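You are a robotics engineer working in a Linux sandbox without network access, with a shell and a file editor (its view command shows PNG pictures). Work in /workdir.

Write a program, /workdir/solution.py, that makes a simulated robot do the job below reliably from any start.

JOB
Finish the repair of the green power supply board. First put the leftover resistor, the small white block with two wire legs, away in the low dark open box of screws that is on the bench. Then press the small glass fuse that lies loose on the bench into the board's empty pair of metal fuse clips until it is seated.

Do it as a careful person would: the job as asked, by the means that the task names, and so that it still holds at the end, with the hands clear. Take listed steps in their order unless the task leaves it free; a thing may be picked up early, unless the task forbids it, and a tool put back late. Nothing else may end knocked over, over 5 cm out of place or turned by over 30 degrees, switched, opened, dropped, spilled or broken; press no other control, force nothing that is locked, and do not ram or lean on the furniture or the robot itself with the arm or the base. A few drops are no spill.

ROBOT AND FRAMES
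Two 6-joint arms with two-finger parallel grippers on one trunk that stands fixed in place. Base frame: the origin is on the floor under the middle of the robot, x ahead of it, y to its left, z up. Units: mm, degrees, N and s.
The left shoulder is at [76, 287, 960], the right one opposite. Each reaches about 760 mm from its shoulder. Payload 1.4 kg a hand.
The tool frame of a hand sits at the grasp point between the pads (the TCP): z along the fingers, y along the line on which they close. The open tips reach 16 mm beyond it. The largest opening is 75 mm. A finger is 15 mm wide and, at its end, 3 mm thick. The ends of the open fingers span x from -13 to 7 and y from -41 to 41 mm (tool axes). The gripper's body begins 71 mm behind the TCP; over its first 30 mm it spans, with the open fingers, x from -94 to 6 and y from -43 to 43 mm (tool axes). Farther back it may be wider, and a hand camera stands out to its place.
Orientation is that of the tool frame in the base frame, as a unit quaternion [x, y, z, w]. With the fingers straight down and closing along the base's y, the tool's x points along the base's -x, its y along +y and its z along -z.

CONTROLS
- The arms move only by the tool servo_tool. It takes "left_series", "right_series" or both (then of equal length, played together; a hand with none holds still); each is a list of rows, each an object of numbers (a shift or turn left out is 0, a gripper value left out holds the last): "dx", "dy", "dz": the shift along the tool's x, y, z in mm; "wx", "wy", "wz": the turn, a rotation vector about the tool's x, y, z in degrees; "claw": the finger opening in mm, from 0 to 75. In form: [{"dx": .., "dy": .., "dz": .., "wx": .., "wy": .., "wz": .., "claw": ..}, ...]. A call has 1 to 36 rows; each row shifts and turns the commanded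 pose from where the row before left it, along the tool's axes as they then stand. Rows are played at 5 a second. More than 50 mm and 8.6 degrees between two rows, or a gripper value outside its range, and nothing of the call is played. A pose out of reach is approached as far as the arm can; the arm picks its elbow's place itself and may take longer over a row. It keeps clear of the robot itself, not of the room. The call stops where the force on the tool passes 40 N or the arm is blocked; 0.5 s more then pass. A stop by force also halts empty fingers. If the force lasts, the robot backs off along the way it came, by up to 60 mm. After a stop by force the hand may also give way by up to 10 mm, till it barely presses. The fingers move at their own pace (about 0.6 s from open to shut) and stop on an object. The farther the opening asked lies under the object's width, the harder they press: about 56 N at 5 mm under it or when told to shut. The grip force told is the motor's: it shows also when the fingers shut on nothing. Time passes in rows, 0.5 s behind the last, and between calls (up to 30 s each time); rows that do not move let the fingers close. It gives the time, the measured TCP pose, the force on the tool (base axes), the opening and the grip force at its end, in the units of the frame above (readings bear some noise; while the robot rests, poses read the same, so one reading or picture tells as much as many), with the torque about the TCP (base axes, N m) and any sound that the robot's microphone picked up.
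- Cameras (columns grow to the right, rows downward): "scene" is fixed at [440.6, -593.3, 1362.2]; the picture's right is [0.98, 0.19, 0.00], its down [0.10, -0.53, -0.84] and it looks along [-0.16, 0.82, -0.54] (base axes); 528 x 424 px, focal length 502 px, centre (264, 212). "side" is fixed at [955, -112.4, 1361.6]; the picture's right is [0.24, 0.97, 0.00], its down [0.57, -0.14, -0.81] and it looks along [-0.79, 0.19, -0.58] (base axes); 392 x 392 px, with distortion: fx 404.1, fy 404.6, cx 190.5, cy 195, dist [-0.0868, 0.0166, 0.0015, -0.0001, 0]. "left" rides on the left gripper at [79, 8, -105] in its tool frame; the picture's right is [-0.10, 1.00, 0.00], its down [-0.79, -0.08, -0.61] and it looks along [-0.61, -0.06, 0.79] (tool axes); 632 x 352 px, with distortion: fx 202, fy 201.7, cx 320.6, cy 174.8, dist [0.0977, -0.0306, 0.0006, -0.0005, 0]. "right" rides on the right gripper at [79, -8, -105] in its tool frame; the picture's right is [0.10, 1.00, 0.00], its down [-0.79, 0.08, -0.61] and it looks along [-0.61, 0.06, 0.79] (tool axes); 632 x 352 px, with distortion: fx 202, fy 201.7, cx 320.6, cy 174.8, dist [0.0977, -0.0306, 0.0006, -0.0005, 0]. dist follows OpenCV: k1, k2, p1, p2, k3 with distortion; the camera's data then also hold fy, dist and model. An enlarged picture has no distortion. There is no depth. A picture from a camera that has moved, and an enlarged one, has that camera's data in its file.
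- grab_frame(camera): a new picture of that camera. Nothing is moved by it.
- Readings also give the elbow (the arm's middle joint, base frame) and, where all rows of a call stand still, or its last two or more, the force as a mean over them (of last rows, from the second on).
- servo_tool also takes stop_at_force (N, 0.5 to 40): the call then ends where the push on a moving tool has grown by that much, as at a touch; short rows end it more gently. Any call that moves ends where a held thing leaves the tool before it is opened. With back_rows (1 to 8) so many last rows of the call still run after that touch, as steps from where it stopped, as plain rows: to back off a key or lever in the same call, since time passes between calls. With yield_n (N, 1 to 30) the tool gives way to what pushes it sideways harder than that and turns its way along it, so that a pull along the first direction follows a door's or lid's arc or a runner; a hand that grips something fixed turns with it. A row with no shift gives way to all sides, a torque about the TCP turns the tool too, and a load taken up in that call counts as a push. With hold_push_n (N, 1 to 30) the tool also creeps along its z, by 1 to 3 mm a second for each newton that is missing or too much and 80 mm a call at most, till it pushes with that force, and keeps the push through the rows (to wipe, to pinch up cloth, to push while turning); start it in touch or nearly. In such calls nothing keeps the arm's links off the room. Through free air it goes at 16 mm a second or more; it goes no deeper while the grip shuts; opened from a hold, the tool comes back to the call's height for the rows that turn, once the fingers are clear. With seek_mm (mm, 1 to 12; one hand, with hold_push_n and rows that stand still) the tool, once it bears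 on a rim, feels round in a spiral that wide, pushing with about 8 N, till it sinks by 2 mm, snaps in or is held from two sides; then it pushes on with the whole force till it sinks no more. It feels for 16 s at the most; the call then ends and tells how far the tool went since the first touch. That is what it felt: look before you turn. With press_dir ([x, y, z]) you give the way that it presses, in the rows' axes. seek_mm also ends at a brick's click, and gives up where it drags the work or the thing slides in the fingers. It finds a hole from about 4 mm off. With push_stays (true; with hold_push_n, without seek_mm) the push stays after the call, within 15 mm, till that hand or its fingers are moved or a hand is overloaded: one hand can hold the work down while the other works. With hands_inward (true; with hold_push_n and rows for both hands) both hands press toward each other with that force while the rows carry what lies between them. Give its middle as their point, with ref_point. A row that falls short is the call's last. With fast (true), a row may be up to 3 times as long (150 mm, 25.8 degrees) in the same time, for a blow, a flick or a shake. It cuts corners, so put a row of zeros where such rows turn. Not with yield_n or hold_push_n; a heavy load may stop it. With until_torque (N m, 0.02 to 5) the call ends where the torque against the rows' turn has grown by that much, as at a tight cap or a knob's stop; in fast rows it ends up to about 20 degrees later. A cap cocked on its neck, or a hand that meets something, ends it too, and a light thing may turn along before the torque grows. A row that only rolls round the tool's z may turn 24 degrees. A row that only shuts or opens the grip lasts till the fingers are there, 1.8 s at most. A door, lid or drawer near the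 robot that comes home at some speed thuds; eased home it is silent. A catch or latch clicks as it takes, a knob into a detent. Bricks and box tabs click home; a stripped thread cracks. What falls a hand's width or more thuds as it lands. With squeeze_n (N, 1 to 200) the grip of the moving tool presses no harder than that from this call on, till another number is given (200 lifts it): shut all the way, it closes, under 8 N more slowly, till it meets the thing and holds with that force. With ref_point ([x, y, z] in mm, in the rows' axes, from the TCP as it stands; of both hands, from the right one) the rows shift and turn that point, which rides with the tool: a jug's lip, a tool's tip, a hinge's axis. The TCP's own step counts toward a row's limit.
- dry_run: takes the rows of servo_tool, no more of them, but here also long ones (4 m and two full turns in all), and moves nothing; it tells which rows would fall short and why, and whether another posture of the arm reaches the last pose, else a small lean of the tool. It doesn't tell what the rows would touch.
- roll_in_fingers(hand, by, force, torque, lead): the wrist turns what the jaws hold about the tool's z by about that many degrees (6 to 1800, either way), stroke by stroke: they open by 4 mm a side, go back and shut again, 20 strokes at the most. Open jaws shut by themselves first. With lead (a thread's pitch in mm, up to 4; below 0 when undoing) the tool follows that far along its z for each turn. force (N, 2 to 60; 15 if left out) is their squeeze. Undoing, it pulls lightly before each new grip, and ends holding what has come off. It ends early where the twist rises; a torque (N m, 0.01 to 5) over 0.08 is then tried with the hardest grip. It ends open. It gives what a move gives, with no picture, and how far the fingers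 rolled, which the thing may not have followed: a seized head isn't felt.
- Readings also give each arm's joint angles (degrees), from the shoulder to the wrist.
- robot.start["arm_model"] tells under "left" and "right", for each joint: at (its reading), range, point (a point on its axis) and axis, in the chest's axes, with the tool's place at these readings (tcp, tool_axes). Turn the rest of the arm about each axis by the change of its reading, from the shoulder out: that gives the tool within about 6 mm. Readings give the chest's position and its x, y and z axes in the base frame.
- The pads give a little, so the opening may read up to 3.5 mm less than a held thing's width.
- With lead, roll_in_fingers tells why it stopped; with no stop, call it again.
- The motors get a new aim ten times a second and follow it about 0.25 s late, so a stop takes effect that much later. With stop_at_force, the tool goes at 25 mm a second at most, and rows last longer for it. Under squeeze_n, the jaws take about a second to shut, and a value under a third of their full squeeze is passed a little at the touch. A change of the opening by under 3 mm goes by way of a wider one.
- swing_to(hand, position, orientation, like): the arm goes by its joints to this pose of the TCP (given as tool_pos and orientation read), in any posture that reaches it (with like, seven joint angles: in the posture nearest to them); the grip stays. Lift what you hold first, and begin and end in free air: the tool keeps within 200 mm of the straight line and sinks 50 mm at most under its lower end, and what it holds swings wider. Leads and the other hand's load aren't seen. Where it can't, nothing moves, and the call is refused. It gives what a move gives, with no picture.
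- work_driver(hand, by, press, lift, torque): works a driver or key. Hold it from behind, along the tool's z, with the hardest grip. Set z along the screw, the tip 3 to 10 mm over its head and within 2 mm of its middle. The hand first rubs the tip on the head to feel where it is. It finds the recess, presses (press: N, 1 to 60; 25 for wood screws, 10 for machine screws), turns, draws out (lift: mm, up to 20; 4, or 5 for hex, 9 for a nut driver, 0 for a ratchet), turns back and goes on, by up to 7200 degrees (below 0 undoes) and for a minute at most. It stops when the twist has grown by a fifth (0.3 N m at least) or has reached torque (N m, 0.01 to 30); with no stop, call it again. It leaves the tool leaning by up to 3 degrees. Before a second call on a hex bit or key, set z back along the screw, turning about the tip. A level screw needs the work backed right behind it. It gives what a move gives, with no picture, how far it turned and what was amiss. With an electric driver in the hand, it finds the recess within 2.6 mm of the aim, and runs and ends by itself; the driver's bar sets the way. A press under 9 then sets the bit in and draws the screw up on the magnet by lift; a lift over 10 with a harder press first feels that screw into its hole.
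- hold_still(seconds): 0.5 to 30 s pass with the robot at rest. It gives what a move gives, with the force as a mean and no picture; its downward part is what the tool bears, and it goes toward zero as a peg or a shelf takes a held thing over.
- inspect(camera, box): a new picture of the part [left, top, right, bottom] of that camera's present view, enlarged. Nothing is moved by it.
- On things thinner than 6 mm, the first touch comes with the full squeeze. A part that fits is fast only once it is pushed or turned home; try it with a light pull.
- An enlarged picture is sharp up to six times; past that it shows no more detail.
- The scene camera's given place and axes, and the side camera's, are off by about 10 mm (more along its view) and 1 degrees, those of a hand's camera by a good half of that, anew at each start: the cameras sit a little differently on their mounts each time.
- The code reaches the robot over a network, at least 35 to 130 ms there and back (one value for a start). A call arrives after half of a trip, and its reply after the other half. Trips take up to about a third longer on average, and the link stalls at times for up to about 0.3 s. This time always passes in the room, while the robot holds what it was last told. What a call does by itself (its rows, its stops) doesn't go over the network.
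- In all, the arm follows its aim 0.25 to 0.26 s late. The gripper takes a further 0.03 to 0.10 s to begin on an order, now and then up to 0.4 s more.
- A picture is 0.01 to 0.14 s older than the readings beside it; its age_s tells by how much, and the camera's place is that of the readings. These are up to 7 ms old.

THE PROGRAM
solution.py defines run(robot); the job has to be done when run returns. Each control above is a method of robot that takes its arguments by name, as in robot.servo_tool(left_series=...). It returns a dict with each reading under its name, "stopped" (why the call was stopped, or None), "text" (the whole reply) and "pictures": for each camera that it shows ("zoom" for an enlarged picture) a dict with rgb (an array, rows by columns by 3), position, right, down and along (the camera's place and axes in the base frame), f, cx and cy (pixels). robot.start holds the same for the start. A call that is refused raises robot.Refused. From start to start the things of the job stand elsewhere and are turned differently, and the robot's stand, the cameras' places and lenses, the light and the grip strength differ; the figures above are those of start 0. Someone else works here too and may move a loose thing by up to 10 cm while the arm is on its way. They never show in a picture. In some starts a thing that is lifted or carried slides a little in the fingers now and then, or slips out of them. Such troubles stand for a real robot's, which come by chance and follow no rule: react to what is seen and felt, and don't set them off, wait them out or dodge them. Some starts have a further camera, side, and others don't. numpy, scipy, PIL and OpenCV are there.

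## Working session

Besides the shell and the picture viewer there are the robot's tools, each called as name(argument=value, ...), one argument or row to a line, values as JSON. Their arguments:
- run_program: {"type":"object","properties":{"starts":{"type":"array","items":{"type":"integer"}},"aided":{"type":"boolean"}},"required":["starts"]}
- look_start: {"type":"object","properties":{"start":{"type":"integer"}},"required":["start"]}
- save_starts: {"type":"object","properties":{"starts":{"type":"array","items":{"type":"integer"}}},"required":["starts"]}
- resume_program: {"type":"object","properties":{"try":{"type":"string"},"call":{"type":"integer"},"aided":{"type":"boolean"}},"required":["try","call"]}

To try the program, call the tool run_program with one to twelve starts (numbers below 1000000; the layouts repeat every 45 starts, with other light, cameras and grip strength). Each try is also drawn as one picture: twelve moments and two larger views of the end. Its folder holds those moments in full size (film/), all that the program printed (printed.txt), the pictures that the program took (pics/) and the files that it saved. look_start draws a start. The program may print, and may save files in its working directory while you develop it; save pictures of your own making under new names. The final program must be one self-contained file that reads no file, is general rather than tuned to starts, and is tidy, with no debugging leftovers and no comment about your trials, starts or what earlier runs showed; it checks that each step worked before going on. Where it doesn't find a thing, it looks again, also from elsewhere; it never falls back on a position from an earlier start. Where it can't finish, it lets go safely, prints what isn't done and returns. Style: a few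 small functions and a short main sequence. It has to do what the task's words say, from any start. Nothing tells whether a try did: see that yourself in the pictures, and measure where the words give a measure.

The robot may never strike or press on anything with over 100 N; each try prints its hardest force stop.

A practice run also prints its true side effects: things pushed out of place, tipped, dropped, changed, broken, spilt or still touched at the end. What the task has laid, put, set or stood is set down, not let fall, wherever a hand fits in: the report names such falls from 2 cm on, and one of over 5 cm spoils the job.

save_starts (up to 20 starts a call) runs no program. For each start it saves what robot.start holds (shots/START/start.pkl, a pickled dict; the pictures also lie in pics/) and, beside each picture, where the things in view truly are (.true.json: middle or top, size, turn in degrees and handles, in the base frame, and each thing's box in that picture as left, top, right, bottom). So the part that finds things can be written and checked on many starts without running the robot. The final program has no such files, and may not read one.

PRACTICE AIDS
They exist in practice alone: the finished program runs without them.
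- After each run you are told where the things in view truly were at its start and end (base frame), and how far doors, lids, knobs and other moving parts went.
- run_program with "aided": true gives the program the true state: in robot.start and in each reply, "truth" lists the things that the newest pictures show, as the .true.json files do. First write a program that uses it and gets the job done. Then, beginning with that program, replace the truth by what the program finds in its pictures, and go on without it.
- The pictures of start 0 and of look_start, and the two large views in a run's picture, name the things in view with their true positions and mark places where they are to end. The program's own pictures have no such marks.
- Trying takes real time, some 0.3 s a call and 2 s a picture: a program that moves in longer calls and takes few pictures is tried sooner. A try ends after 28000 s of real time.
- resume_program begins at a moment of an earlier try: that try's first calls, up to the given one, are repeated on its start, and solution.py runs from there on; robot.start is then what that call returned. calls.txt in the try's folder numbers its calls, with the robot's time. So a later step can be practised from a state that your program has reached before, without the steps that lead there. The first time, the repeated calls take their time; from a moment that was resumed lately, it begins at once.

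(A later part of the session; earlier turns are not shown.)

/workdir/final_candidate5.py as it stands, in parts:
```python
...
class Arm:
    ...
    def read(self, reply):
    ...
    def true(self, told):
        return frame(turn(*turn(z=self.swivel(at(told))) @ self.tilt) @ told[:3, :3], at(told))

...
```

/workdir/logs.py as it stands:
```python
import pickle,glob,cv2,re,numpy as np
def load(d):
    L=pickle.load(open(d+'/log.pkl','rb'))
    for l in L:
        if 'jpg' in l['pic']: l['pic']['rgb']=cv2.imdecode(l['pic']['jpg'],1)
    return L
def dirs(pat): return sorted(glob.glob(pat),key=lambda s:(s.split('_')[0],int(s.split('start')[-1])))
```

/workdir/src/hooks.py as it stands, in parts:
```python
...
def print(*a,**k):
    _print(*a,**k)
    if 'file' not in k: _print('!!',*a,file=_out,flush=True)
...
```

```bash
cd /workdir && cat solution.py
```

```text
"""Put the leftover resistor into the box of screws, then seat the fuse in the board's clips.

Lengths are in mm, angles in degrees, poses are 4 x 4 matrices in the base frame. The arms'
readings are only roughly true, so each target is measured again from the hand that works on it.
"""
import re
from contextlib import suppress

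import cv2
import numpy as np
from numpy.linalg import inv, norm
from scipy.optimize import least_squares
from scipy.spatial import cKDTree
from scipy.spatial.transform import Rotation

BENCH = 780.0                       # height of the bench top
UP = np.array([0.0, 0.0, 1.0])
DOWN = np.diag([-1.0, 1.0, -1.0])   # fingers straight down, camera toward the robot
TIP = np.array([7.0, 0.0, 16.0])    # between the pads' corners next to the camera (tool axes)
LEAN = 23.0                         # the fingers lean so that only these corners go down between the clips
RANDOM = np.random.default_rng(0)


class Trouble(Exception):
    """A step did not work out."""


def turn(x=0.0, y=0.0, z=0.0):
    return Rotation.from_rotvec([x, y, z], degrees=True).as_matrix()


def angles(rotation):
    return Rotation.from_matrix(rotation).as_rotvec(degrees=True)


def frame(rotation=np.eye(3), place=(0, 0, 0)):
    pose = np.eye(4)
    pose[:3, :3], pose[:3, 3] = rotation, place
    return pose


def at(pose, points=(0, 0, 0)):
    return np.asarray(points, float) @ pose[:3, :3].T + pose[:3, 3]


def heading(pose):
    return np.degrees(np.arctan2(pose[1, 0], pose[0, 0]))


def nearest(yaw, to):
    """Of the two headings along an axis, the one nearer to another."""
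    return to + (yaw - to + 90) % 180 - 90


def unit(vectors):
    return vectors / norm(vectors, axis=-1, keepdims=True)


# ---------------------------------------------------------------- seeing

class Shape:
    """Point pairs on a thing: (a, b, weight for "a is brighter than b", weight for "a differs from b").

    A shape is placed where one shade of the picture agrees with it best. A cylinder shows its +z side from all round.
    """

    def __init__(self, pairs, shade='red', cylinder=False):
        a, b, brighter, differs = (np.array(column, np.float32) for column in zip(*pairs))
        total = np.abs(brighter).sum() + differs.clip(0).sum()
        self.points, self.brighter, self.differs = np.r_[a, b], brighter / total, differs / total
        self.shade, self.cylinder = shade, cylinder


def calm_ring(length, width, height):
    ring = [(length * np.cos(a), width * np.sin(a), height) for a in np.radians(range(0, 360, 10))]
    return [(a, b, 0, -1.5) for a, b in zip(ring, ring[1:] + ring[:1])]


def fuse_shape():
    pairs = []
    for d in (.35, .7):
        pairs += [((x * end, (2.6 + d) * side, 0), (x * end, (2.6 - d) * side, 0), .7, .2)
                  for x in (5.6, 6.9, 8.1, 9.4) for end in (-1, 1) for side in (-1, 1)]
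        for a in np.radians([-58, -42, -20, 20, 42, 58]):
            y, z = 2.6 * np.sin(a), 2.6 * np.cos(a)
            pairs += [((x + e, y, z), (x - e, y, z), .7, .3) for x, e in ((5, -d), (-5, d), (-10, -d))]
            pairs += [((10 + d, y, -z), (10 - d, y, -z), .7, .2), ((10 + d, y, z), (10 - d, y, z), 0, .4)]
    return pairs + calm_ring(15, 7.5, 0)


def glass_shape():
    """The fuse over any ground: milky glass between two yellow caps."""
    pairs = []
    for end in (-1, 1):
        for a in np.radians([-45, -28, -12, 12, 28, 45]):
            y, z = 2.6 * np.sin(a), 2.6 * np.cos(a)
            pairs += [((end * (5 - d), y, z), (end * (5 + e), y, z), 1, 0) for d, e in ((.3, .3), (.9, .9), (3, 3.5))]
        pairs += [((x, end * 2, 0), (x, end * 3.3, 0), 1, 0) for x in range(-4, 5, 2)]
    return pairs


def resistor_shape():
    pairs = []
    for side in (-1, 1):
        for x in np.linspace(-9, 9, 10):
            pairs += [((x, 3.6 * side, 4.5), (x, 1.0 * side, 4.5), 1, 0),
                      ((x, 3.9 * side, 4.5), (x, 5.6 * side, 4.5), .3, .5)]
        pairs += [((10.2 * side, y, 4.5), (11.8 * side, y, 4.5), .3, .5) for y in (-3.8, -2.6, 2.6, 3.8)]
        pairs += [((x * side, 0, 0), (x * side, y, 0), 0, .7) for x in range(16, 27, 2) for y in (-1.5, 1.5)]
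    pairs += [((x, 3.8, 4.5), (x, -3.8, 4.5), 0, -2) for x in range(-9, 10, 2)]
    pairs += [((x * end, 2.5, 0), (x * end, -2.5, 0), 0, -2) for x in range(18, 31, 3) for end in (-1, 1)]
    return pairs + calm_ring(33, 16, -4.5)


def box_shape():
    """The thin pale rim round the dark opening, and the dark walls on the bench."""
    rim = [(x, 28 * side, 0, side) for x in np.linspace(-42, 42, 9) for side in (-1, 1)]
    rim += [(51.5 * side, y, side, 0) for y in np.linspace(-22, 22, 13) for side in (-1, 1)]
    steps = (0, 0, -4, 0, 1), (0, 0, 0, -6, 1), (6, -52, -2, -50, .6), (30, -52, -8, 0, .3)
    return [((x + a * u, y + a * v, za), (x + b * u, y + b * v, zb), weight, 0)
            for x, y, u, v in rim for a, za, b, zb, weight in steps]


def finger_shape(opening):
    """The outline of both dark fingertips against the bench, about TIP."""
    outline = [((0, y, z), UP) for y, z in ((.3, -.85), (.7, -.8), (1.9, 0), (2.3, 0))]
    outline += [((x, 0, -.9), (0, -1, 0)) for x in (-.5, -2, -4, -6, -8, -10)]
    outline += [((0, 2.9 - .172 * z, z), (0, 1, 0)) for z in (-2, -4, -7, -10, -13, -17)]
    return [((point + np.multiply(out, gap) + (0, opening / 2, 0)) * (1, side, 1),
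             (point - np.multiply(out, min(gap, 1)) + (0, opening / 2, 0)) * (1, side, 1), 1, 0)
            for point, out in outline for side in (-1, 1) for gap in (.25, 2.5)]


FUSE, GLASS = Shape(fuse_shape(), 'blue', True), Shape(glass_shape(), 'cool', True)
RESISTOR, BOX = Shape(resistor_shape()), Shape(box_shape(), 'thick')


class View:
    """An enlarged picture from a hand camera."""

    def __init__(self, picture, camera):
        self.rgb = picture['rgb'].astype(np.float32)
        red, green, blue = (np.log(blur(channel, .8) + 8) for channel in cv2.split(self.rgb))
        black = green < cv2.morphologyEx(green, cv2.MORPH_CLOSE, np.ones((31, 31))) - .85
        thick = np.log(blur(cv2.dilate(self.rgb[..., 0], np.ones((5, 5))), .8) + 8)
        self.shades = dict(red=red, thick=thick, cool=2 * blue - 1.5 * red,
                           blue=np.where(cv2.dilate(np.uint8(black), np.ones((7, 7))), np.nan, blue))
        self.lens = np.array([[picture['f'], 0, picture['cx'] - .5], [0, picture['f'], picture['cy'] - .5], [0, 0, 1]])
        self.camera, self.eye = camera, at(camera)
        self.matrix = self.lens @ inv(camera)[:3]

    def flat(self, plane, size, scale):
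        """The picture laid onto a plane around its origin, and the map from its pixels to ours."""
        grid = [[1 / scale, 0, -size[0] / 2], [0, 1 / scale, -size[1] / 2], [0, 0, 1]]
        warp = (self.matrix @ plane)[:, [0, 1, 3]] @ grid
        return cv2.warpPerspective(self.rgb, warp, (int(size[0] * scale), int(size[1] * scale)),
                                   flags=cv2.INTER_LINEAR | cv2.WARP_INVERSE_MAP), warp

    def onto(self, plane, pose):
        """A seen pose, moved along its line of sight onto a known plane and laid flat; in the plane's axes."""
        eye, seen = at(inv(plane), self.eye), inv(plane) @ pose
        return frame(turn(z=heading(seen)), eye + (at(seen) - eye) * eye[2] / (eye[2] - seen[2, 3]))

    def at_height(self, height, pose):
        level = frame(place=height * UP)
        return level @ self.onto(level, pose)

    def mottle(self, pose, size):
        """How much red varies against green and against blue round a pose: much on the board, little elsewhere."""
        red, green, blue = cv2.split(np.log(blur(self.flat(pose, size, 1)[0], 2) + 8))
        return np.std(red - green), np.std(red - blue)

    def agreement(self, model, rotations, places):
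        if model.cylinder:
            axis, toward = rotations[..., 0], self.eye - places
            axis = axis * np.sign((axis * toward).sum(1, keepdims=True))
            across = unit(np.cross(toward, axis))
            rotations = np.stack([axis, across, np.cross(axis, across)], -1)
        seen = (self.matrix[:, :3] @ rotations).astype(np.float32) @ model.points.T
        seen += ((places - self.eye) @ self.matrix[:, :3].T)[..., None]
        shade = cv2.remap(self.shades[model.shade], seen[:, 0] / seen[:, 2], seen[:, 1] / seen[:, 2],
                          cv2.INTER_LINEAR, borderValue=np.nan)
        step = np.nan_to_num(np.subtract(*np.hsplit(shade, 2)))
        step /= np.abs(step) + .12
        return step @ model.brighter + step ** 2 @ model.differs

    def fit(self, model, guess, across, depth, turns):
        """The best pose of a shape within these spreads about a guess, and how well it agrees."""
        ray = unit(at(guess) - self.eye)
        side = unit(np.cross(ray, self.camera[:3, 1]))
        spread = np.r_[across, across, depth, turns]

        def poses(samples):
            turned = Rotation.from_euler('xyz', samples[:, 3:] * spread[3:], degrees=True).as_matrix()
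            return guess[:3, :3] @ turned, at(guess) + samples[:, :3] * spread[:3] @ [side, np.cross(ray, side), ray]

        samples = RANDOM.uniform(-1, 1, (6000, 6))
        for shrink in np.geomspace(.3, .01, 12):
            marks = self.agreement(model, *poses(samples)) - .01 * (samples[:, 2:5] ** 2).sum(1)
            best = samples[np.argsort(-marks)[:25]]
            first, second, third = best[RANDOM.integers(25, size=(3, 500))]
            samples = np.r_[best, first + .5 * (second - third) + RANDOM.normal(0, shrink, (500, 6))].clip(-1.2, 1.2)
        rotations, places = poses(best[:1])
        return frame(rotations[0], places[0]), marks.max()


def spots(view, height, measure, count):
    """The places at this height over the work area where a measure of the picture peaks."""
    plane, size = frame(place=(450, 0, height)), (400, 1000)
    image, _ = view.flat(plane, size, 1)
    inside = cv2.erode(np.uint8(image.sum(2) > 0), np.ones((5, 5)))
    white = np.percentile(image[inside > 0], 90, axis=0)
    marks = measure(*(image / white).transpose(2, 0, 1), inside) * inside
    y, x = np.nonzero((marks == cv2.dilate(marks, np.ones((21, 21)))) & (marks > 0))
    return [at(plane, (x[i] - size[0] / 2, y[i] - size[1] / 2, 0)) for i in np.argsort(-marks[y, x])[:count]]


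def blur(image, sigma):
    return cv2.GaussianBlur(np.float32(image), (0, 0), sigma)


def lone_speck(red, green, blue, inside):
    """Fine detail on the pale bench, away from anything big that is dark or coloured."""
    dark = green < np.maximum(.38, .55 * cv2.morphologyEx(green, cv2.MORPH_CLOSE, np.ones((9, 9))))
    _, labels, sizes, _ = cv2.connectedComponentsWithStats(np.uint8(dark | (red > 1.3 * green) | (green > 1.15 * red)))
    clutter = np.uint8((sizes[:, 2:4].max(1) > 36)[labels] & (labels > 0))
    free = 1 - cv2.dilate(cv2.morphologyEx(clutter, cv2.MORPH_CLOSE, np.ones((11, 11))), np.ones((5, 5)))
    shade = np.log(blue + .04)
    busy = np.abs(blur(shade, .7) - blur(shade, 2)) * free
    return free * (blur(busy, 5) - 1.5 * blur(busy, 14)) * blur(free, 20) ** 4


def dark_patch(red, green, blue, inside):
    """A grey-black area about as big as the box, with no green near it."""
    dark = (green < .55) & (red < 1.25 * green) & (green < 1.12 * red) & (inside > 0)
    return blur(dark, 22) - .7 * blur(dark, 60) - 3 * blur(green > 1.2 * red + .01, 30) - .1


# The pale solder dots of the circuit board. Origin: between the clips on the board's face; x along the fuse.
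DOTS = np.array([
    (-69.01, 37.78), (-67.37, 8.94), (-65.59, 41.50), (-64.01, 7.64), (-61.47, 6.22), (-58.21, 41.44),
    (-53.56, 41.05), (-51.36, 3.81), (-45.99, 34.40), (-45.70, 32.06), (-44.92, -5.70), (-44.60, 67.30),
    (-43.28, 99.27), (-42.27, 81.76), (-38.54, 18.47), (-38.24, 99.28), (-37.96, 83.41), (-37.93, 30.43),
    (-24.98, 103.16), (-23.62, 107.62), (-18.95, -5.12), (-18.50, 18.49), (-11.18, 88.06), (-8.39, 13.06),
    (-4.01, 98.60), (-3.14, -3.57), (6.34, 19.24), (13.49, 85.17), (14.38, 79.29), (23.40, 28.85),
    (25.37, 42.99), (25.84, 6.38), (27.44, 11.98), (27.89, 37.60), (28.56, 92.16), (28.74, 68.09),
    (29.80, 107.14), (30.49, -2.76), (31.22, 97.99), (32.56, 65.22), (33.10, 72.69), (33.37, 14.04),
    (40.08, 23.12)])
BOARD_MIDDLE = frame(place=(-14, 52, 0))
BOARD_HEIGHT = BENCH + 35


def mapped(warp, points):
    return cv2.perspectiveTransform(np.array(points, float).reshape(1, -1, 2), warp)[0]


def round_dots(view, plane, size):
    """The pixels of small pale discs on a plane."""
    image, warp = view.flat(plane, size, 5)
    shade = blur(np.log(image[..., 0] + 8), .8)
    disc = np.float32(5.25 - np.hypot(*np.mgrid[-8:9, -8:9])).clip(0, 1)
    like = np.pad(cv2.matchTemplate(shade, disc, cv2.TM_CCOEFF_NORMED), 8)
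    pale = blur(shade, 2) - blur(shade, 6) > .06
    y, x = np.nonzero((like == cv2.dilate(like, np.ones((7, 7)))) & (like > .62) & pale)
    peaks = [p + (before - after) / (2 * (before + after) - 4 * like[y, x] - 1e-9) for p, before, after in (
        (x, like[y, x - 1], like[y, x + 1]), (y, like[y - 1, x], like[y + 1, x]))]
    return mapped(warp, np.transpose(peaks)[np.argsort(-like[y, x])[:90]]) if len(x) else np.zeros((0, 2))


def on_board(view, board, pixels):
    return mapped(inv((view.matrix @ board)[:, [0, 1, 3]]), pixels)


def match_dots(seen, most_turn, most_shift):
    """Guesses which of DOTS are which of the seen points, from the similarities that explain most of them."""
    known, found = DOTS @ [1, 1j], seen @ [1, 1j]
    i, j = np.nonzero(np.triu(abs(abs(known[:, None] - known) - 27) < 17))
    k, m = np.nonzero(abs(abs(found[:, None] - found) - 29) < 20)
    factors = (found[m] - found[k]) / (known[j] - known[i])[:, None]
    u, v = np.nonzero((abs(abs(factors) - 1) < .12) & (abs(np.angle(factors, deg=True)) <= most_turn))
    shifts = found[k[v]] - factors[u, v] * known[i[u]]
    placed = (factors[u, v, None] * known + shifts[:, None])[abs(shifts) < most_shift]
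    gaps, partners = cKDTree(seen).query(np.dstack([placed.real, placed.imag]), distance_upper_bound=1.5)
    order = np.argsort(-(1 - (gaps / 1.5) ** 2).clip(0).sum(1))
    return [(np.nonzero(gaps[n] < 1.5)[0], partners[n][gaps[n] < 1.5]) for n in order[:30]]


def settle_match(view, pixels, i, j):
    for gate in (1.5, 1.5, 1, .6, .35):
        if len(set(i)) < 5:
            return None, 0
        pairs = np.c_[DOTS[i], np.zeros(len(i))], pixels[j], view.lens, None
        _, spin, shift = cv2.solvePnP(*pairs, flags=cv2.SOLVEPNP_SQPNP)
        spin, shift = cv2.solvePnPRefineLM(*pairs, spin, shift)
        board = view.camera @ frame(cv2.Rodrigues(spin)[0], shift.ravel())
        i, j = np.nonzero(norm(DOTS[:, None] - on_board(view, board, pixels), axis=2) < gate)
    return board, len(i) if board[2, 2] > .97 else 0


def fit_board(view, board, most_turn=10, most_shift=25):
    """The pose of the clips from the board's dots, and how many dots agree with it."""
    for limits in ((most_turn, most_shift), (10, 25)):
        pixels = round_dots(view, board @ BOARD_MIDDLE, (175, 155) if limits[0] < 90 else (240, 240))
< truncated lines 304-510 >
...o a gap over a target, or onto what is in the way, steering by error(); gives what is left of it.

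        The joints' play allows no step back up."""
        heights = []
        while True:
            miss = error()
            heights.append(self.tip[2])
            if -miss[2] < gap or until() or len(heights) > 6 and heights[-6] - heights[-1] < 3:
                return miss
            self.shift(np.r_[.6 * miss[:2], -np.clip((-miss[2] - gap) / 4, 3, 12)])


# ---------------------------------------------------------------- the things

class Thing:
    """Something on the bench, with the pose at which the hand's camera saw it last (None once it is lost)."""
    VIEWPOINTS = [(0, 0), (70, 70), (70, -70), (0, 140), (0, -140), (-70, 0)]
    GRIP_TURN, SLANT = 0, 0

    def __init__(self, arm):
        self.arm, self.pose, self.anchor, self.obstacles = arm, None, None, []
        self.viewpoints = list(np.add(self.AREA, self.VIEWPOINTS))

    def search(self):
        """Look from one place after another; the next search begins at the next one."""
        for _ in self.viewpoints:
            x, y = self.viewpoints[0]
            self.viewpoints = self.viewpoints[1:] + self.viewpoints[:1]
            self.arm.rise()
            self.arm.go((x, y, BENCH + 190), 0, 0)
            self.pose = self.find(self.arm.look((x + 30, y, BENCH), 2))
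            if self.pose is not None:
                return
        raise Trouble(f'the {self.NAME} is not to be seen')

    def locate(self):
        if self.pose is None:
            self.search()
        return self.pose

    def keep(self, pose, sure):
        """A thing that wanders from under the hand is being pushed or mistaken, and is not followed."""
        self.pose = pose
        if not sure or self.anchor is not None and norm((at(pose) - self.anchor)[:2]) > 20:
            self.pose = None
            raise Trouble(f'the {self.NAME} is not where it was')

    def approach(self, heights, lean, point=TIP, claw=None):
        """Come down over the thing, lined up with it and looking again at each height; gives the heading."""
        place, self.anchor = at(self.locate()), None
        yaw = self.arm.easiest(place, heading(self.pose) + self.GRIP_TURN, lean, self.obstacles)[0]
        self.arm.rise()
        for height in heights:
            hover = turn(z=yaw) @ (self.SLANT * (heights[-1] - height), 0, height)
            self.arm.go(at(self.pose) + hover, yaw, lean, point, claw)
            self.track(25 if height > 55 else 10)
            yaw = nearest(heading(self.pose) + self.GRIP_TURN, yaw)
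        self.anchor = at(self.pose)
        return yaw


class Box(Thing):
    NAME, AREA, RIM = 'box', (430, 220), BENCH + 52
    VIEWPOINTS = [(0, 0), (90, 70), (90, -70), (-80, 0), (0, 140), (0, -140)]
    SLANT = .8    # from high above, a leaning hand's camera loses sight of the near rim

    def fit(self, view, guess, *spreads):
        """The box's pose, laid level, and a mark that falls with any colour inside the rim."""
        pose, mark = view.fit(BOX, guess, *spreads)
        return frame(turn(z=heading(pose)), (*at(pose)[:2], self.RIM)), mark - 1.5 * view.mottle(pose, (90, 48))[0]

    def find(self, wide):
        fits = []
        for spot in spots(wide, self.RIM - 22, dark_patch, 2):
            view = self.arm.look(spot, 2.5)
            for yaw in range(0, 180, 30):
                fits.append(self.fit(view, frame(turn(z=yaw), spot + 22 * UP), 25, 20, (5, 5, 25)))
        return best_of(fits, .47)

    def track(self, reach=22):
        pose, mark = self.fit(self.arm.look(at(self.pose), 1.5), self.pose, max(reach, 22), 12, (6, 6, 8))
        self.keep(pose, mark > .35)


class Board(Thing):
    NAME, AREA = 'board', (380, -60)

    def find(self, wide):
        for spot in spots(wide, BOARD_HEIGHT, green_patch, 2):
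            pose, count = fit_board(self.arm.look(spot, 3.5), frame(place=spot) @ inv(BOARD_MIDDLE), 180, 150)
            if count >= 12:
                return self.arm.level_by(pose)

    def track(self, reach=10):
        pose, count = fit_board(self.arm.look(at(self.pose, (0, 22, 0)), 2.2), self.pose, 10, reach + 15)
        self.keep(pose, count >= (7 if norm(at(pose) - at(self.pose)) < 4 else 9))

    def lean(self):
        """How far the hand has to lean to reach the clips."""
        return self.arm.easiest(at(self.locate()), heading(self.pose), LEAN)[1]

    def way_to_clips(self, point, behind=0):
        """From a point of the hand to the middle of the clips, or so far behind it; measured anew."""
        self.track()
        way = -turn(z=heading(self.pose)) @ at(inv(self.pose) @ self.arm.pose, point)
        return way - turn(z=self.arm.yaw) @ (behind, 0, 0)

    def tip_height(self):
        return at(inv(self.pose), self.arm.tip)[2]


class Part(Thing):
    floor = BENCH

    def find(self, wide):
        fits, self.obstacles = [], spots(wide, BOARD_HEIGHT, green_patch, 1)
        for spot in spots(wide, BENCH + self.RADIUS, lone_speck, 6):
            fits.append(self.arm.look(spot, 6).fit(self.FAR, frame(place=spot), 9, 25, (0, 5, 90)))
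            if fits[-1][1] > .42:
                break
        return best_of(fits, .33)

    def track(self, reach=5):
        """Close to the fingers and in their shadow, a weak match leaves the pose as it is."""
        view = self.arm.look(at(self.pose), 4 if reach > 10 or self.RADIUS > 4 else 6)
        pose, mark = view.fit(self.FAR if reach > 10 else self.NEAR, self.pose, reach, 15, (0, 6, max(reach / 2, 4)))
        pose = view.at_height(self.floor + self.RADIUS, pose)
        hidden = view.mottle(pose, (30, 14))[1] > self.MOTTLE
        if hidden or mark > .28 or self.arm.tip[2] > self.floor + 25:
            self.keep(pose, mark > .2 and not hidden)


class Resistor(Part):
    NAME, AREA, FAR, NEAR = 'resistor', (330, 140), RESISTOR, RESISTOR
    RADIUS, WIDTH, OPENING, PLAY, MOTTLE = 4.5, 10, 21, 2, .3


class Fuse(Part):
    NAME, AREA, FAR, NEAR = 'fuse', (370, -170), FUSE, GLASS
    RADIUS, WIDTH, OPENING, PLAY, MOTTLE = 2.6, 5.2, 14, .9, .18


class FuseByItsEnds(Fuse):
    GRIP_TURN, WIDTH, OPENING, PLAY = 90, 20, 36, 2.5


def best_of(fits, least):
    pose, mark = max(fits, key=lambda found: found[1], default=(None, 0))
    return pose if mark > least else None


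# ---------------------------------------------------------------- the job

def calibrate(arm):
    """Find where the camera sits on the hand, from the fingertips seen against bare bench."""
    for y in (430, 330, 500):
        arm.go((410, arm.out * y, BENCH + 105), 0, 0, claw=55)
        model, tips = Shape(finger_shape(arm.opening)), arm.pose @ frame(place=TIP)
        for zoom, across, depth in ((4, 18, 24), (5, 6, 12)):
            view = arm.look(at(tips), zoom)
            tips, _ = view.fit(model, tips, across, depth, (0, 0, 2))
        tips, mark = view.fit(model, tips, 1, 2, (0, 0, 1))
        if mark > .72:
            arm.mount = frame(place=TIP) @ inv(tips) @ view.camera
            arm.bare_spot = np.array([440, arm.out * y, BENCH])
            return
    raise Trouble('the fingertips are not to be seen')


def pick_up(arm, part, lean, behind):
    """Set the fingers' corners on the bench, so far behind the part's middle, and close them."""
    def error(reach=5):
        part.track(reach)
        return at(part.pose) - turn(z=yaw) @ (behind, drag, part.RADIUS) - arm.tip

    def set_down(gap):
        arm.lower(error, gap)
        arm.touch_down(2)
        part.floor = arm.tip[2] - .45    # the unloaded fingers hover
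        return error(8) @ turn(z=yaw)

    yaw, drag = part.approach((110, 55), lean, claw=part.OPENING + 10), 0
    if abs(set_down(8)[1]) < 2:    # a first touch tells where the bench is and how closing fingers drag the hand aside
        before = arm.tip
        arm.grip(part.OPENING)
        drag = np.clip((arm.tip - before) @ turn(z=yaw)[:, 1], -1.2, 1.2)
    for slack in (1, 1, 1.2, 1.4, 1.7, 2):
        arm.lift(part.floor + 24)
        arm.grip(part.OPENING)
        along, across, _ = set_down(3)
        if abs(along) < slack * part.RADIUS / 2 and abs(across) < slack * part.PLAY:
            break
    else:
        part.pose = None
        raise Trouble(f'the fingers do not get round the {part.NAME}')
    held, part.pose = arm.in_hand(at(part.pose)), None
    arm.close_on()
    if abs(arm.opening - part.WIDTH + 1.1) > 1:
        arm.grip(part.OPENING)
        raise Trouble(f'the fingers did not get the {part.NAME}')
    arm.held = held
    arm.lift(part.floor + 25)


def put_down(arm, yaw=25, pitch=0):
    """Lay what the hand holds on the bare bench, level or pitched; gives its pose there."""
    arm.rise()
    for height in (120, 30):
        arm.go(arm.bare_spot + height * UP, yaw, pitch - tilts(inv(arm.held), 0)[1])
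    arm.touch_down(4.4)
    pose = frame(turn(z=arm.yaw), at(arm.pose @ arm.held))
    arm.let_go(arm.opening + 10, 28)
    return pose


def put_away_resistor(arm, box, resistor):
    """Aim short of the box's middle, as the hand drifts outward while it creeps down."""
    def error():
        box.track()
        return at(box.pose) - at(arm.pose @ arm.held) - turn(z=yaw) @ (6, 0, 0) - 4 * arm.outward

    box.locate()
    if arm.held is None:
        pick_up(arm, resistor, 15, 4)
    yaw = box.approach((85, 60, 35), 15, at(arm.held))
    arm.lower(error, 6)
    arm.touch_down(4.4)
    if arm.tip[2] > box.RIM - 15:
        raise Trouble('the resistor does not go down into the box')
    arm.let_go(18, box.RIM + 30 - arm.tip[2])


def room_behind(lean):
    """How far behind the clips' middle the fingers' corners fit between the clips."""
    return 58 / lean


def measure_held(arm):
    """The camera cannot tell a fuse that sits higher from one farther ahead; closing fingers mostly change height."""
    guess = arm.pose @ arm.held
    view = arm.look(at(guess), 6)
    seen, mark = view.fit(GLASS, guess, 4, 0, (0, 6, 2))
    if mark > .45:
        back, _, above = at(inv(guess), view.eye)
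        raised = guess @ frame(place=UP * np.clip(-.65 * view.onto(guess, seen)[0, 3] * above / back, -2, 2))
        arm.held = inv(arm.pose) @ raised @ frame(place=at(view.onto(raised, seen)))


def lay_in_clips(arm, board, fuse):
    """Bring the fuse in level, and let it go only once it is down between the clips' walls."""
    def error():
        return board.way_to_clips(at(arm.held), .5)    # a little short, as pressing moves it ahead

    def fingers_down():
        return board.tip_height() < 5.5

    lean = board.lean()
    if arm.held is None:
        pick_up(arm, fuse, np.clip(27, lean - 3, min(lean, 31)), room_behind(lean))
    yaw = board.approach((85, 60), LEAN, at(arm.held))
    for _ in range(4):
        arm.lower(error, 28)
        measure_held(arm)
        along, across, height = -arm.lower(error, 7.5, fingers_down) @ turn(z=yaw)
        lined_up = abs(along) < 1.7 and abs(across) < np.clip(10.5 - 1.1 * height, .7, 1.7)
        if lined_up and (height < 7.5 or fingers_down()):
            return arm.let_go(15, 28)
        arm.lift(arm.tip[2] + 32)
    fuse.pose = put_down(arm)
    raise Trouble('the fuse does not go down between the clips')


def press_home(arm, board):
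    """Press on the glass with the corners of the shut fingers; tells whether the clips snapped.

    It takes a quick stroke: under a slow push the wrist gives way and the fingers roll the fuse."""
    behind, strokes = room_behind(board.lean()), [20, 28]
    if norm(arm.tip - at(board.pose)) > 60:
        board.approach((85, 50), LEAN)
    arm.grip(0)
    for _ in range(8):
        miss = arm.lower(lambda: board.way_to_clips(TIP, behind), 13, lambda: arm.snapped)
        if norm(miss[:2]) < 1.6 and not arm.snapped:
            arm.stroke(miss * (.6, .6, 1) + 7 * UP, strokes.pop(0))
        arm.lift(arm.tip[2] + 30)
        if arm.snapped or not strokes:
            return arm.snapped
    raise Trouble('the fingers do not get onto the fuse')


def take_from_clips(arm, board):
    """The fingers lean more for this, so that they reach under the fuse's middle and still miss the clips."""
    yaw = board.approach((85, 50), 33, claw=11)
    for _ in range(5):
        along, across, height = -arm.lower(lambda: board.way_to_clips(TIP, 2), 4.6) @ turn(z=yaw)
        if abs(along) < 1.5 and abs(across) < 1.5 and height < 4.6:
            arm.close_on()
            if 2.5 < arm.opening < 5.3:
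                arm.held = arm.in_hand(arm.tip + turn(z=yaw) @ (2, 0, 1.5))
                return arm.lift(arm.tip[2] + 28)
            arm.grip(11)
        arm.lift(arm.tip[2] + 28)
    raise Trouble('the fuse does not come out of the clips')


def roll_fuse(arm, fuse):
    """Take the fuse by its ends and lay it down again an eighth of a turn on."""
    ends = FuseByItsEnds(arm)
    ends.pose, fuse.pose = fuse.pose, None
    persist(pick_up, arm, ends, 2, 5)
    fuse.pose = put_down(arm, arm.yaw, 40) @ frame(turn(z=90))


def seat_fuse(arm, board, fuse):
    """A fuse that the clips do not take is laid in anew, and from the second time on rolled a little first."""
    for failures in range(18):
        persist(lay_in_clips, arm, board, fuse)
        if persist(press_home, arm, board):
            return
        print('The clips did not snap; taking the fuse out again.')
        with suppress(Trouble):    # a fuse that has got away is looked for on the bench
            persist(take_from_clips, arm, board)
            fuse.pose = put_down(arm)
            if failures:
                roll_fuse(arm, fuse)
    raise Trouble('the fuse does not snap into the clips')


def park(arm):
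    if arm.held is not None:
        put_down(arm)
    arm.rise()
    arm.go((250, 400 * arm.out, 1000), 0, 0)


def persist(step, arm, *things):
    """Try a step till it has worked, going up and clear after each failure."""
    for _ in range(4):
        try:
            return step(arm, *things)
        except Trouble as trouble:
            print(f'Trying again, as {trouble}.')
        with suppress(Trouble):
            arm.rise()
    return step(arm, *things)


def run(robot):
    left, right = Arm(robot, 'left'), Arm(robot, 'right')
    to_do = ['put the resistor in the box', 'seat the fuse']
    try:
        for arm in (left, right):
            if arm.pose[2, 3] < 950:
                arm.shift((-60, 0, 70))
        park(right)
        persist(calibrate, left)
        persist(put_away_resistor, left, Box(left), Resistor(left))
        to_do.pop(0)
        park(left)
        persist(calibrate, right)
        seat_fuse(right, Board(right), Fuse(right))
        to_do.pop(0)
        park(right)
    except Exception as trouble:
        print(f'Giving up, as {trouble}.')
        for arm in (left, right):
            with suppress(Exception):
                persist(park, arm)
    print('Not done: ' + ', '.join(to_do) if to_do else 'Done.')
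```

View /workdir/v/a.png

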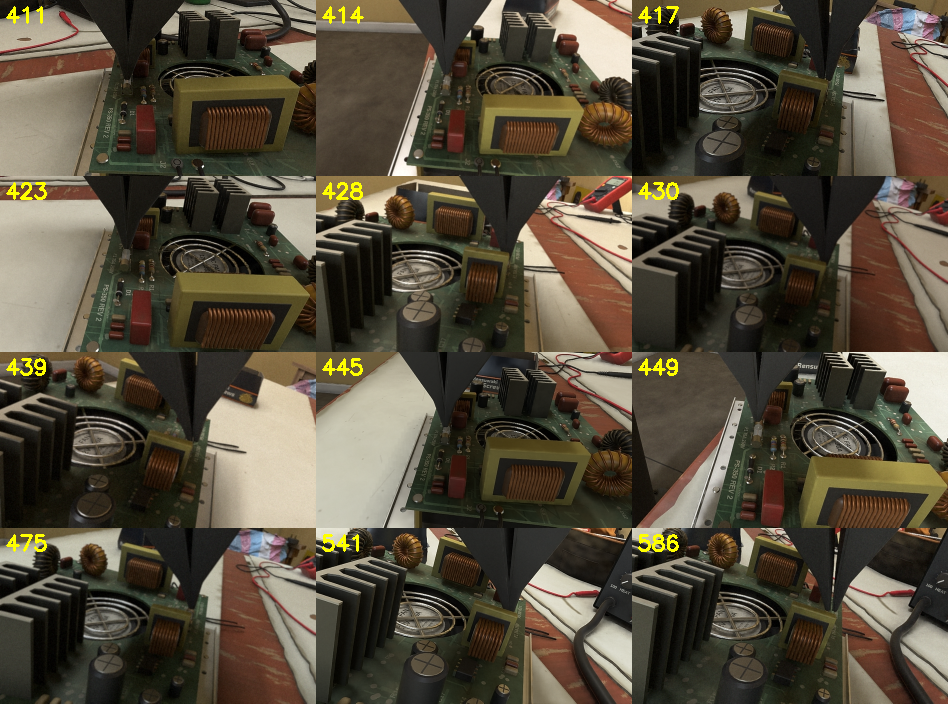

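```bash
cd /workdir && for d in runs/075_*; do echo "== $d"; cat $d/printed.txt; done; ls runs/075_start411 runs/075_start411/film; cat lastpic.py; sed -n 300,512p solution.py
```

```text
== runs/075_start411
Done.
== runs/075_start414
Done.
== runs/075_start417
Done.
== runs/075_start423
Trying again, as the resistor is not where it was.
Done.
== runs/075_start428
Done.
== runs/075_start430
Done.
== runs/075_start439
Done.
== runs/075_start445
Done.
== runs/075_start449
Trying again, as the box is not where it was.
Done.
== runs/075_start475
Done.
== runs/075_start541
Done.
== runs/075_start586
Done.
runs/075_start411:
calls.txt
film
film.png
pics
printed.txt
solution.py

runs/075_start411/film:
00_0s.png
01_17s.png
02_30s.png
03_46s.png
04_64s.png
05_76s.png
06_93s.png
07_104s.png
08_124s.png
09_147s.png
10_164s.png
11_187s.png
import sys,glob,cv2,numpy as np
from logs import dirs
ims=[]
for d in dirs(sys.argv[1]):
    f=sorted(glob.glob(d+'/pics/*_zoom.png'),key=lambda s:int(s.split('/')[-1].split('_')[0]))[-1]
    im=cv2.imread(f)[::-1,::-1]
    g=cv2.cvtColor(im,cv2.COLOR_BGR2GRAY)
    import json;j=json.load(open(f[:-3]+'json'))
    # fingertips lie at a fixed direction from the camera: crop round it
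    x=int(im.shape[1]-(j['cx']+j['f']*0.06));ims.append((d,im,j))
out=[]
for d,im,j in ims:
    im=cv2.resize(im,None,fx=.5,fy=.5,interpolation=cv2.INTER_AREA) if len(sys.argv)>2 else im
    im=im.copy();cv2.putText(im,d.split('start')[1],(5,22),0,.7,(0,255,255),2);out.append(im)
while len(out)%3: out.append(out[0]*0)
cv2.imwrite('v/a.png',np.vstack([np.hstack(out[k:k+3]) for k in range(0,len(out),3)]))
def fit_board(view, board, most_turn=10, most_shift=25):
    """The pose of the clips from the board's dots, and how many dots agree with it."""
    for limits in ((most_turn, most_shift), (10, 25)):
        pixels = round_dots(view, board @ BOARD_MIDDLE, (175, 155) if limits[0] < 90 else (240, 240))
        matches = match_dots(on_board(view, board, pixels), *limits) if len(pixels) > 5 else []
        pose, count = max((settle_match(view, pixels, *match) for match in matches),
                          key=lambda found: found[1], default=(None, 0))
        if not count:
            break
        board = pose
    return board, count


def greenish(red, green):
    return green > 1.07 * red + .005


def green_patch(red, green, blue, inside):
    return blur(greenish(red, green), 30) - .03

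# ---------------------------------------------------------------- moving

def told_camera(picture):
    axes = Rotation.from_matrix(np.transpose([picture[key] for key in ('right', 'down', 'along')]))
    return frame(axes.as_matrix(), picture['position'])


def tilts(pose, yaw):
    """Roll, pitch and twist of a hand against one that points straight down at this heading."""
    return Rotation.from_matrix(turn(z=-yaw) @ pose[:3, :3] @ DOWN).as_euler('XYZ', degrees=True)


class Arm:
    """One arm with its camera. It moves by its readings (told) and sees by those less their known tilt (pose)."""
    JOINTS = [0, 1, 3, 4, 5, 6]
    LEAST_ELBOW = 33    # a straighter arm cannot be steered

    def __init__(self, robot, side):
        self.robot, self.side, self.out = robot, side, 1 if side == 'left' else -1
        self.held, self.bare_spot, self.snapped, self.tilt = None, None, False, np.zeros(3)
        self.model = {key: np.array(value, float) for key, value in robot.start['arm_model'][side].items()}
        self.chest = np.array(robot.start['chest position'])
        self.picture = robot.start['pictures'][side]
        self.read(robot.start)
        self.told_mount = self.mount = inv(self.told) @ told_camera(self.picture)

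    def read(self, reply):
        self.told = frame(Rotation.from_quat(reply[self.side + '_orientation']).as_matrix(),
                          reply[self.side + '_tool_pos'])
        self.joints = np.array(reply[self.side + '_joint angles'])[self.JOINTS]
        self.opening = reply[self.side + '_opening']
        for sound in re.findall(r'\b(snap|pop)\b', reply['text']):
            self.snapped = sound == 'snap'
        return reply

    def swivel(self, place):
        return np.degrees(np.arctan2(*(place - self.model['point'][0])[1::-1]))

    def true(self, told):
        return frame(turn(*turn(z=self.swivel(at(told))) @ self.tilt) @ told[:3, :3], at(told))

    @property
    def pose(self):
        return self.true(self.told)

    @property
    def tip(self):
        return at(self.pose, TIP)

    @property
    def yaw(self):
        return heading(self.pose @ frame(DOWN))

    @property
    def outward(self):
        return turn(z=self.swivel(self.tip))[:, 0]

    def level_by(self, seen):
        """Learn the tilt of the readings from the seen pose of something level; gives that pose anew."""
        in_hand = inv(self.pose) @ seen
        self.tilt += np.degrees(np.cross(seen[:3, 2], UP)) @ turn(z=self.swivel(at(self.told)))
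        return self.pose @ in_hand

    def look(self, point, zoom):
        """An enlarged picture about a point."""
        picture = self.picture
        lens = np.array([[picture['f'], 0, picture['cx']], [0, picture['f'], picture['cy']], [0, 0, 1]])
        ray = at(inv(self.pose @ self.mount), point)
        ray[2] = max(ray[2], .6 * norm(ray[:2]))
        middle = cv2.projectPoints(ray[None], np.zeros(3), np.zeros(3), lens, np.array(picture['dist']))[0].ravel()
        size = np.array(picture['rgb'].shape[1::-1])
        half = size / zoom / 2
        middle = middle.clip(half, size - half)
        reply = self.robot.inspect(camera=self.side, box=np.r_[middle - half, middle + half].tolist())
        self.told = told_camera(reply['pictures']['zoom']) @ inv(self.told_mount)
        return View(reply['pictures']['zoom'], self.pose @ self.mount)

    def forward(self, joints):
        """What the tool's pose reads at these joint angles."""
        model = self.model
        rotation, place = model['tool_axes'].T, model['tcp']
        for i, angle in reversed(list(zip(self.JOINTS, joints))):
            swing = cv2.Rodrigues(unit(model['axis'][i]) * np.radians(angle - model['at'][i]))[0]
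            rotation, place = swing @ rotation, swing @ (place - model['point'][i]) + model['point'][i]
        return frame(rotation, place + self.chest)

    def solve(self, place, yaw, lean, point=TIP):
        """Joints that put a point of the hand at a place, as near as they can to a heading and lean.

        To reach far, the hand rolls rather than lean steeply, which would bring its camera low."""
        def misfit(joints):
            pose = self.true(self.forward(joints))
            tilt = tilts(pose, yaw)
            too_steep = max(0, -tilt[1] - max(lean, LEAN) - 10)
            return np.r_[at(pose, point) - place, (tilt + (0, lean, 0)) * (.3, .2, 1), .8 * too_steep]

        low, high = (self.model['range'][self.JOINTS] + (5, -5)).T
        low[2], swivel = self.LEAST_ELBOW, self.swivel(place)
        wrist = np.clip((swivel - yaw + 180) % 360 - 180, -100, 100)
        guess = [-self.out * swivel, 50, 60, 55, 90, -self.out * wrist]
        result = least_squares(misfit, guess, bounds=(low, high), max_nfev=60)
        return result.x, norm(result.fun)

    def easiest(self, place, yaw, lean, obstacles=()):
        """The heading along an axis that the arm can best take there, camera clear, and the lean that it then has."""
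        choices = []
        for either in (yaw, yaw + 180):
            joints, misfit = self.solve(place, either, lean)
            pose = self.true(self.forward(joints))
            crowding = sum(max(0, 240 - norm(at(pose @ self.mount) - obstacle)) for obstacle in obstacles)
            choices.append((misfit + abs(joints[5]) / 30 + crowding / 40, either, -tilts(pose, either)[1]))
        return min(choices)[1:]

    def play(self, poses, claw=None, **options):
        rows = []
        for before, after in zip([self.told] + poses, poses):
            step = inv(before) @ after
            rows.append(dict(zip(('dx', 'dy', 'dz', 'wx', 'wy', 'wz'), np.r_[at(step), angles(step[:3, :3])].tolist())))
            if claw is not None:
                rows[-1]['claw'] = float(claw)
        for first in range(0, len(rows), 36):
            try:
                reply = self.read(self.robot.servo_tool(**{self.side + '_series': rows[first:first + 36]}, **options))
            except self.robot.Refused as refusal:
                raise Trouble(refusal)
            if self.held is not None and (self.opening < 2.5 or 'left the tool' in reply['text']):
                self.held = None
                raise Trouble('the part slipped out of the fingers')
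            if reply['stopped']:
                raise Trouble(reply['stopped'])

    def shift(self, offset):
        parts = np.linspace(0, 1, int(norm(offset) / 25) + 2)[1:]
        self.play([frame(place=np.multiply(offset, part)) @ self.told for part in parts])

    def go(self, place, yaw, lean, point=TIP, claw=None):
        """Go to a posture joint by joint, never lower than its lower end."""
        joints, _ = self.solve(np.array(place, float), yaw, lean, point)
        lowest = min(self.forward(joints)[2, 3], self.told[2, 3])
        for count in range(1, 80):
            poses = [self.forward(step) for step in np.linspace(self.joints, joints, count + 1)[1:]]
            for pose in poses:
                pose[2, 3] = max(pose[2, 3], lowest)
            steps = [inv(before) @ after for before, after in zip([self.told] + poses, poses)]
            if all(norm(at(step)) < 35 and norm(angles(step[:3, :3])) < 8 for step in steps):
                break
        self.play(poses, claw)

    def stroke(self, way, depth):
        """One quick move to a touch, a push beyond it and back; slanted inward, as the soft joints give way outward."""
        touch, push = frame(place=way) @ self.told, -depth * (UP + .55 * self.outward)
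        self.play([frame(place=part * push) @ touch for part in (0, 1, 1, 1, .65, .3)])

    def grip(self, claw, **options):
        self.play([self.told] * 4, claw, **options)

    def close_on(self):
        for squeeze in (4, 20):
            self.grip(0, squeeze_n=squeeze)

    def in_hand(self, place):
        """The pose in the hand of something that lies level at this place, once it is between the shut fingers."""
        pitch = tilts(self.pose, self.yaw)[1]
        return frame(turn(y=-pitch) @ DOWN, at(inv(self.pose), place) * (1, 0, 1))

    def let_go(self, claw, rise):
        self.held = None
        self.grip(claw)
        self.lift(self.tip[2] + rise)

    def touch_down(self, seconds):
        """Creep down to a touch, then unload the soft joints, so that the fingers can move without dragging."""
        self.play([self.told] * int(5 * seconds), hold_push_n=3, press_dir=(-self.told[2, :3]).tolist())
        self.shift(7.5 * UP)

    def lift(self, height):
        """With a bent elbow, friction draws the hand inward as it starts upward, so it is sent outward first."""
        if self.tip[2] < height - 4:
            self.shift(14 * UP + np.clip((self.joints[2] - 38) / 4, 0, 4.5) * self.outward)
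        for _ in range(8):
            if self.tip[2] < height - 4:
                self.shift(UP * max(height - self.tip[2], 8))

    def rise(self):
        """Straight up out of whatever is round the fingers, then over everything, leaning if need be."""
        self.lift(BENCH + 75)
        if self.tip[2] < BENCH + 105:
            self.go(np.r_[self.tip[:2], BENCH + 120], self.yaw, -tilts(self.pose, self.yaw)[1])

    def lower(self, error, gap, until=lambda: False):
        """Step down to a gap over a target, or onto what is in the way, steering by error(); gives what is left of it.

        The joints' play allows no step back up."""
```

```bash
cd /workdir && for d in runs/075_*; do echo "== $d $(wc -l < $d/calls.txt)"; tail -n 9 $d/calls.txt | cut -c1-170; done; ls; cat runs/075_start411/pics/$(ls runs/075_start411/pics | grep json | tail -1) | head -c 600; ls shots | head -3; python - <<'E'
import glob,json
f=sorted(glob.glob('/workdir/shots/*/pics/*.true.json')+glob.glob('/workdir/shots/*/*.true.json'))[0]
print(f); print(open(f).read()[:1500])
E
```

```text
== runs/075_start411 230
222 176.3 s inspect
223 177.4 s servo_tool
224 177.6 s inspect
225 178.8 s servo_tool
226 178.9 s inspect
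227 180.0 s servo_tool
228 180.9 s servo_tool
229 182.0 s servo_tool
230 187.1 s servo_tool
== runs/075_start414 257
249 192.5 s servo_tool
250 192.7 s inspect
251 194.9 s servo_tool
252 195.7 s servo_tool
253 196.5 s servo_tool
254 197.4 s servo_tool
255 198.2 s servo_tool
256 199.2 s servo_tool
257 203.1 s servo_tool
== runs/075_start417 220
212 157.9 s servo_tool
213 158.0 s inspect
214 159.0 s servo_tool
215 159.1 s inspect
216 161.2 s servo_tool
217 162.0 s servo_tool
218 162.7 s servo_tool
219 163.8 s servo_tool
220 168.3 s servo_tool
== runs/075_start423 299
291 199.7 s inspect
292 200.7 s servo_tool
293 200.8 s inspect
294 202.9 s servo_tool
295 203.7 s servo_tool
296 204.7 s servo_tool
297 205.5 s servo_tool
298 206.5 s servo_tool
299 210.5 s servo_tool
== runs/075_start428 235
227 164.3 s inspect
228 165.3 s servo_tool
229 165.4 s inspect
230 166.5 s servo_tool
231 166.6 s inspect
232 167.6 s servo_tool
233 168.4 s servo_tool
234 169.7 s servo_tool
235 174.0 s servo_tool
== runs/075_start430 231
223 161.8 s inspect
224 162.9 s servo_tool
225 162.9 s inspect
226 164.0 s servo_tool
227 164.0 s inspect
228 165.1 s servo_tool
229 165.8 s servo_tool
230 166.9 s servo_tool
231 171.0 s servo_tool
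== runs/075_start439 260
252 169.2 s inspect
253 170.2 s servo_tool
254 170.3 s inspect
255 171.4 s servo_tool
256 171.4 s inspect
257 172.4 s servo_tool
258 173.2 s servo_tool
259 174.4 s servo_tool
260 179.0 s servo_tool
== runs/075_start445 241
233 177.1 s servo_tool
234 177.2 s inspect
235 178.3 s servo_tool
236 178.4 s inspect
237 180.5 s servo_tool
238 181.3 s servo_tool
239 182.2 s servo_tool
240 183.2 s servo_tool
241 187.9 s servo_tool
== runs/075_start449 264
256 192.1 s inspect
257 193.2 s servo_tool
258 193.3 s inspect
259 195.5 s servo_tool
260 196.3 s servo_tool
261 197.1 s servo_tool
262 197.9 s servo_tool
263 198.9 s servo_tool
264 202.4 s servo_tool
== runs/075_start475 226
218 163.3 s servo_tool
219 163.3 s inspect
220 164.6 s servo_tool
221 164.7 s inspect
222 166.8 s servo_tool
223 167.6 s servo_tool
224 168.4 s servo_tool
225 169.4 s servo_tool
226 173.5 s servo_tool
== runs/075_start541 239
231 170.8 s servo_tool
232 170.9 s inspect
233 172.0 s servo_tool
234 172.1 s inspect
235 173.1 s servo_tool
236 174.0 s servo_tool
237 174.9 s servo_tool
238 175.9 s servo_tool
239 180.2 s servo_tool
== runs/075_start586 244
236 180.6 s inspect
237 181.7 s servo_tool
238 181.9 s inspect
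239 183.9 s servo_tool
240 184.8 s servo_tool
241 185.8 s servo_tool
242 186.6 s servo_tool
243 187.7 s servo_tool
244 192.0 s servo_tool
ab.py
an8.py
apz.py
ba.pkl
ba.py
ba2.py
build.sh
bx.py
bx2.py
bx3.py
bx4.py
cal.py
canon.pkl
canon.py
cf.py
clr.py
clr2.py
cmp.py
comp.py
crop.py
dots.npy
dr.py
dr2.py
dr3.py
dyn.py
dyn2.py
dyn3.py
ed.py
ff.sh
fh.py
final_candidate1.py
final_candidate2.py
final_candidate3.py
final_candidate4.py
final_candidate5.py
fv.py
fx.py
fz.py
hd.py
inhand.py
kin.py
land.py
land2.py
lastpic.py
lib0.py
logs.py
mont.py
moved.py
off.py
old1
old2
old3
old4
old5
old6
ortho.py
pics
pk.py
pk2.py
pk3.py
poly.py
pv.py
reach.py
reach2.py
rel.py
rel2.py
rel3.py
rel4.py
rel5.py
runs
sh.py
shots
show.py
show2.py
solution.py
src
st.py
st2.py
start0
still.py
stk.py
t2.py
t3.py
t4.py
t5.py
t6.py
t7.py
t8.py
t9.py
table.py
tb.py
tb2.py
tb3.py
tb4.py
tdots.py
tdots2.py
tg.py
tg2.py
tg3.py
tg4.py
tg5.py
tgreen.py
tl.py
tr.sh
trf.py
tu.py
tv.py
tv2.py
tv3.py
tv4.py
v
vdots.py
vis0.py
wire.py
{"position": [349.4, 108.8, 892.8], "right": [0.1751, 0.984, 0.0338], "down": [0.355, -0.0951, 0.93], "along": [0.9183, -0.151, -0.3659], "f": 452.9, "cx": 394.2, "cy": 252.9, "age_s": 0.043}0
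1
10
/workdir/shots/0/pics/000_left.true.json
{"time_s": 0.0, "things": [{"name": "power resistor", "centre": [359.0, 149.0, 784.0], "size": [54.0, 10.0, 9.0], "yaw": 105.0, "tilt": 0, "foot_top_z": [780.0, 789.0], "box": [325, 128, 350, 140]}, {"name": "box of wood screws", "centre": [457.0, 226.0, 806.0], "size": [112.0, 72.0, 52.0], "yaw": -160.0, "tilt": 0, "foot_top_z": [780.0, 832.0], "box": [353, 143, 401, 202]}, {"name": "power supply board", "centre": [459.0, -29.0, 813.0], "size": [152.0, 146.0, 67.0], "yaw": 40.0, "tilt": 0, "foot_top_z": [780.0, 847.0], "box": [209, 149, 309, 230]}, {"name": "fan rotor", "centre": [455.0, -25.0, 797.0], "moves": "turns", "axis": [0.0, 0.0, 1.0], "pivot": [455.0, -25.0, 796.0], "now": -0.0, "shut_open": [0.0, 360.0], "box": [265, 188, 277, 206]}, {"name": "glass fuse", "centre": [440.0, -180.0, 783.0], "size": [20.0, 5.0, 5.0], "yaw": -90.0, "tilt": 0, "foot_top_z": [780.0, 785.0]}, {"name": "board wire", "centre": [563.0, -7.0, 792.0], "corners": [[605.0, -36.0, 781.0], [532.0, 12.0, 815.0], [525.0, 8.0, 817.0], [605.0, -36.0, 781.0]], "top_z": 817.0}, {"name": "board wire", "centre": [565.0, -16.0, 792.0], "corners": [[605.0, -46.0, 781.0], [538.0, 6.0, 815.0], [530.0, 2.0, 817.0], [605.0, -46.0, 781.0]], "top_z": 817.0}]}
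```

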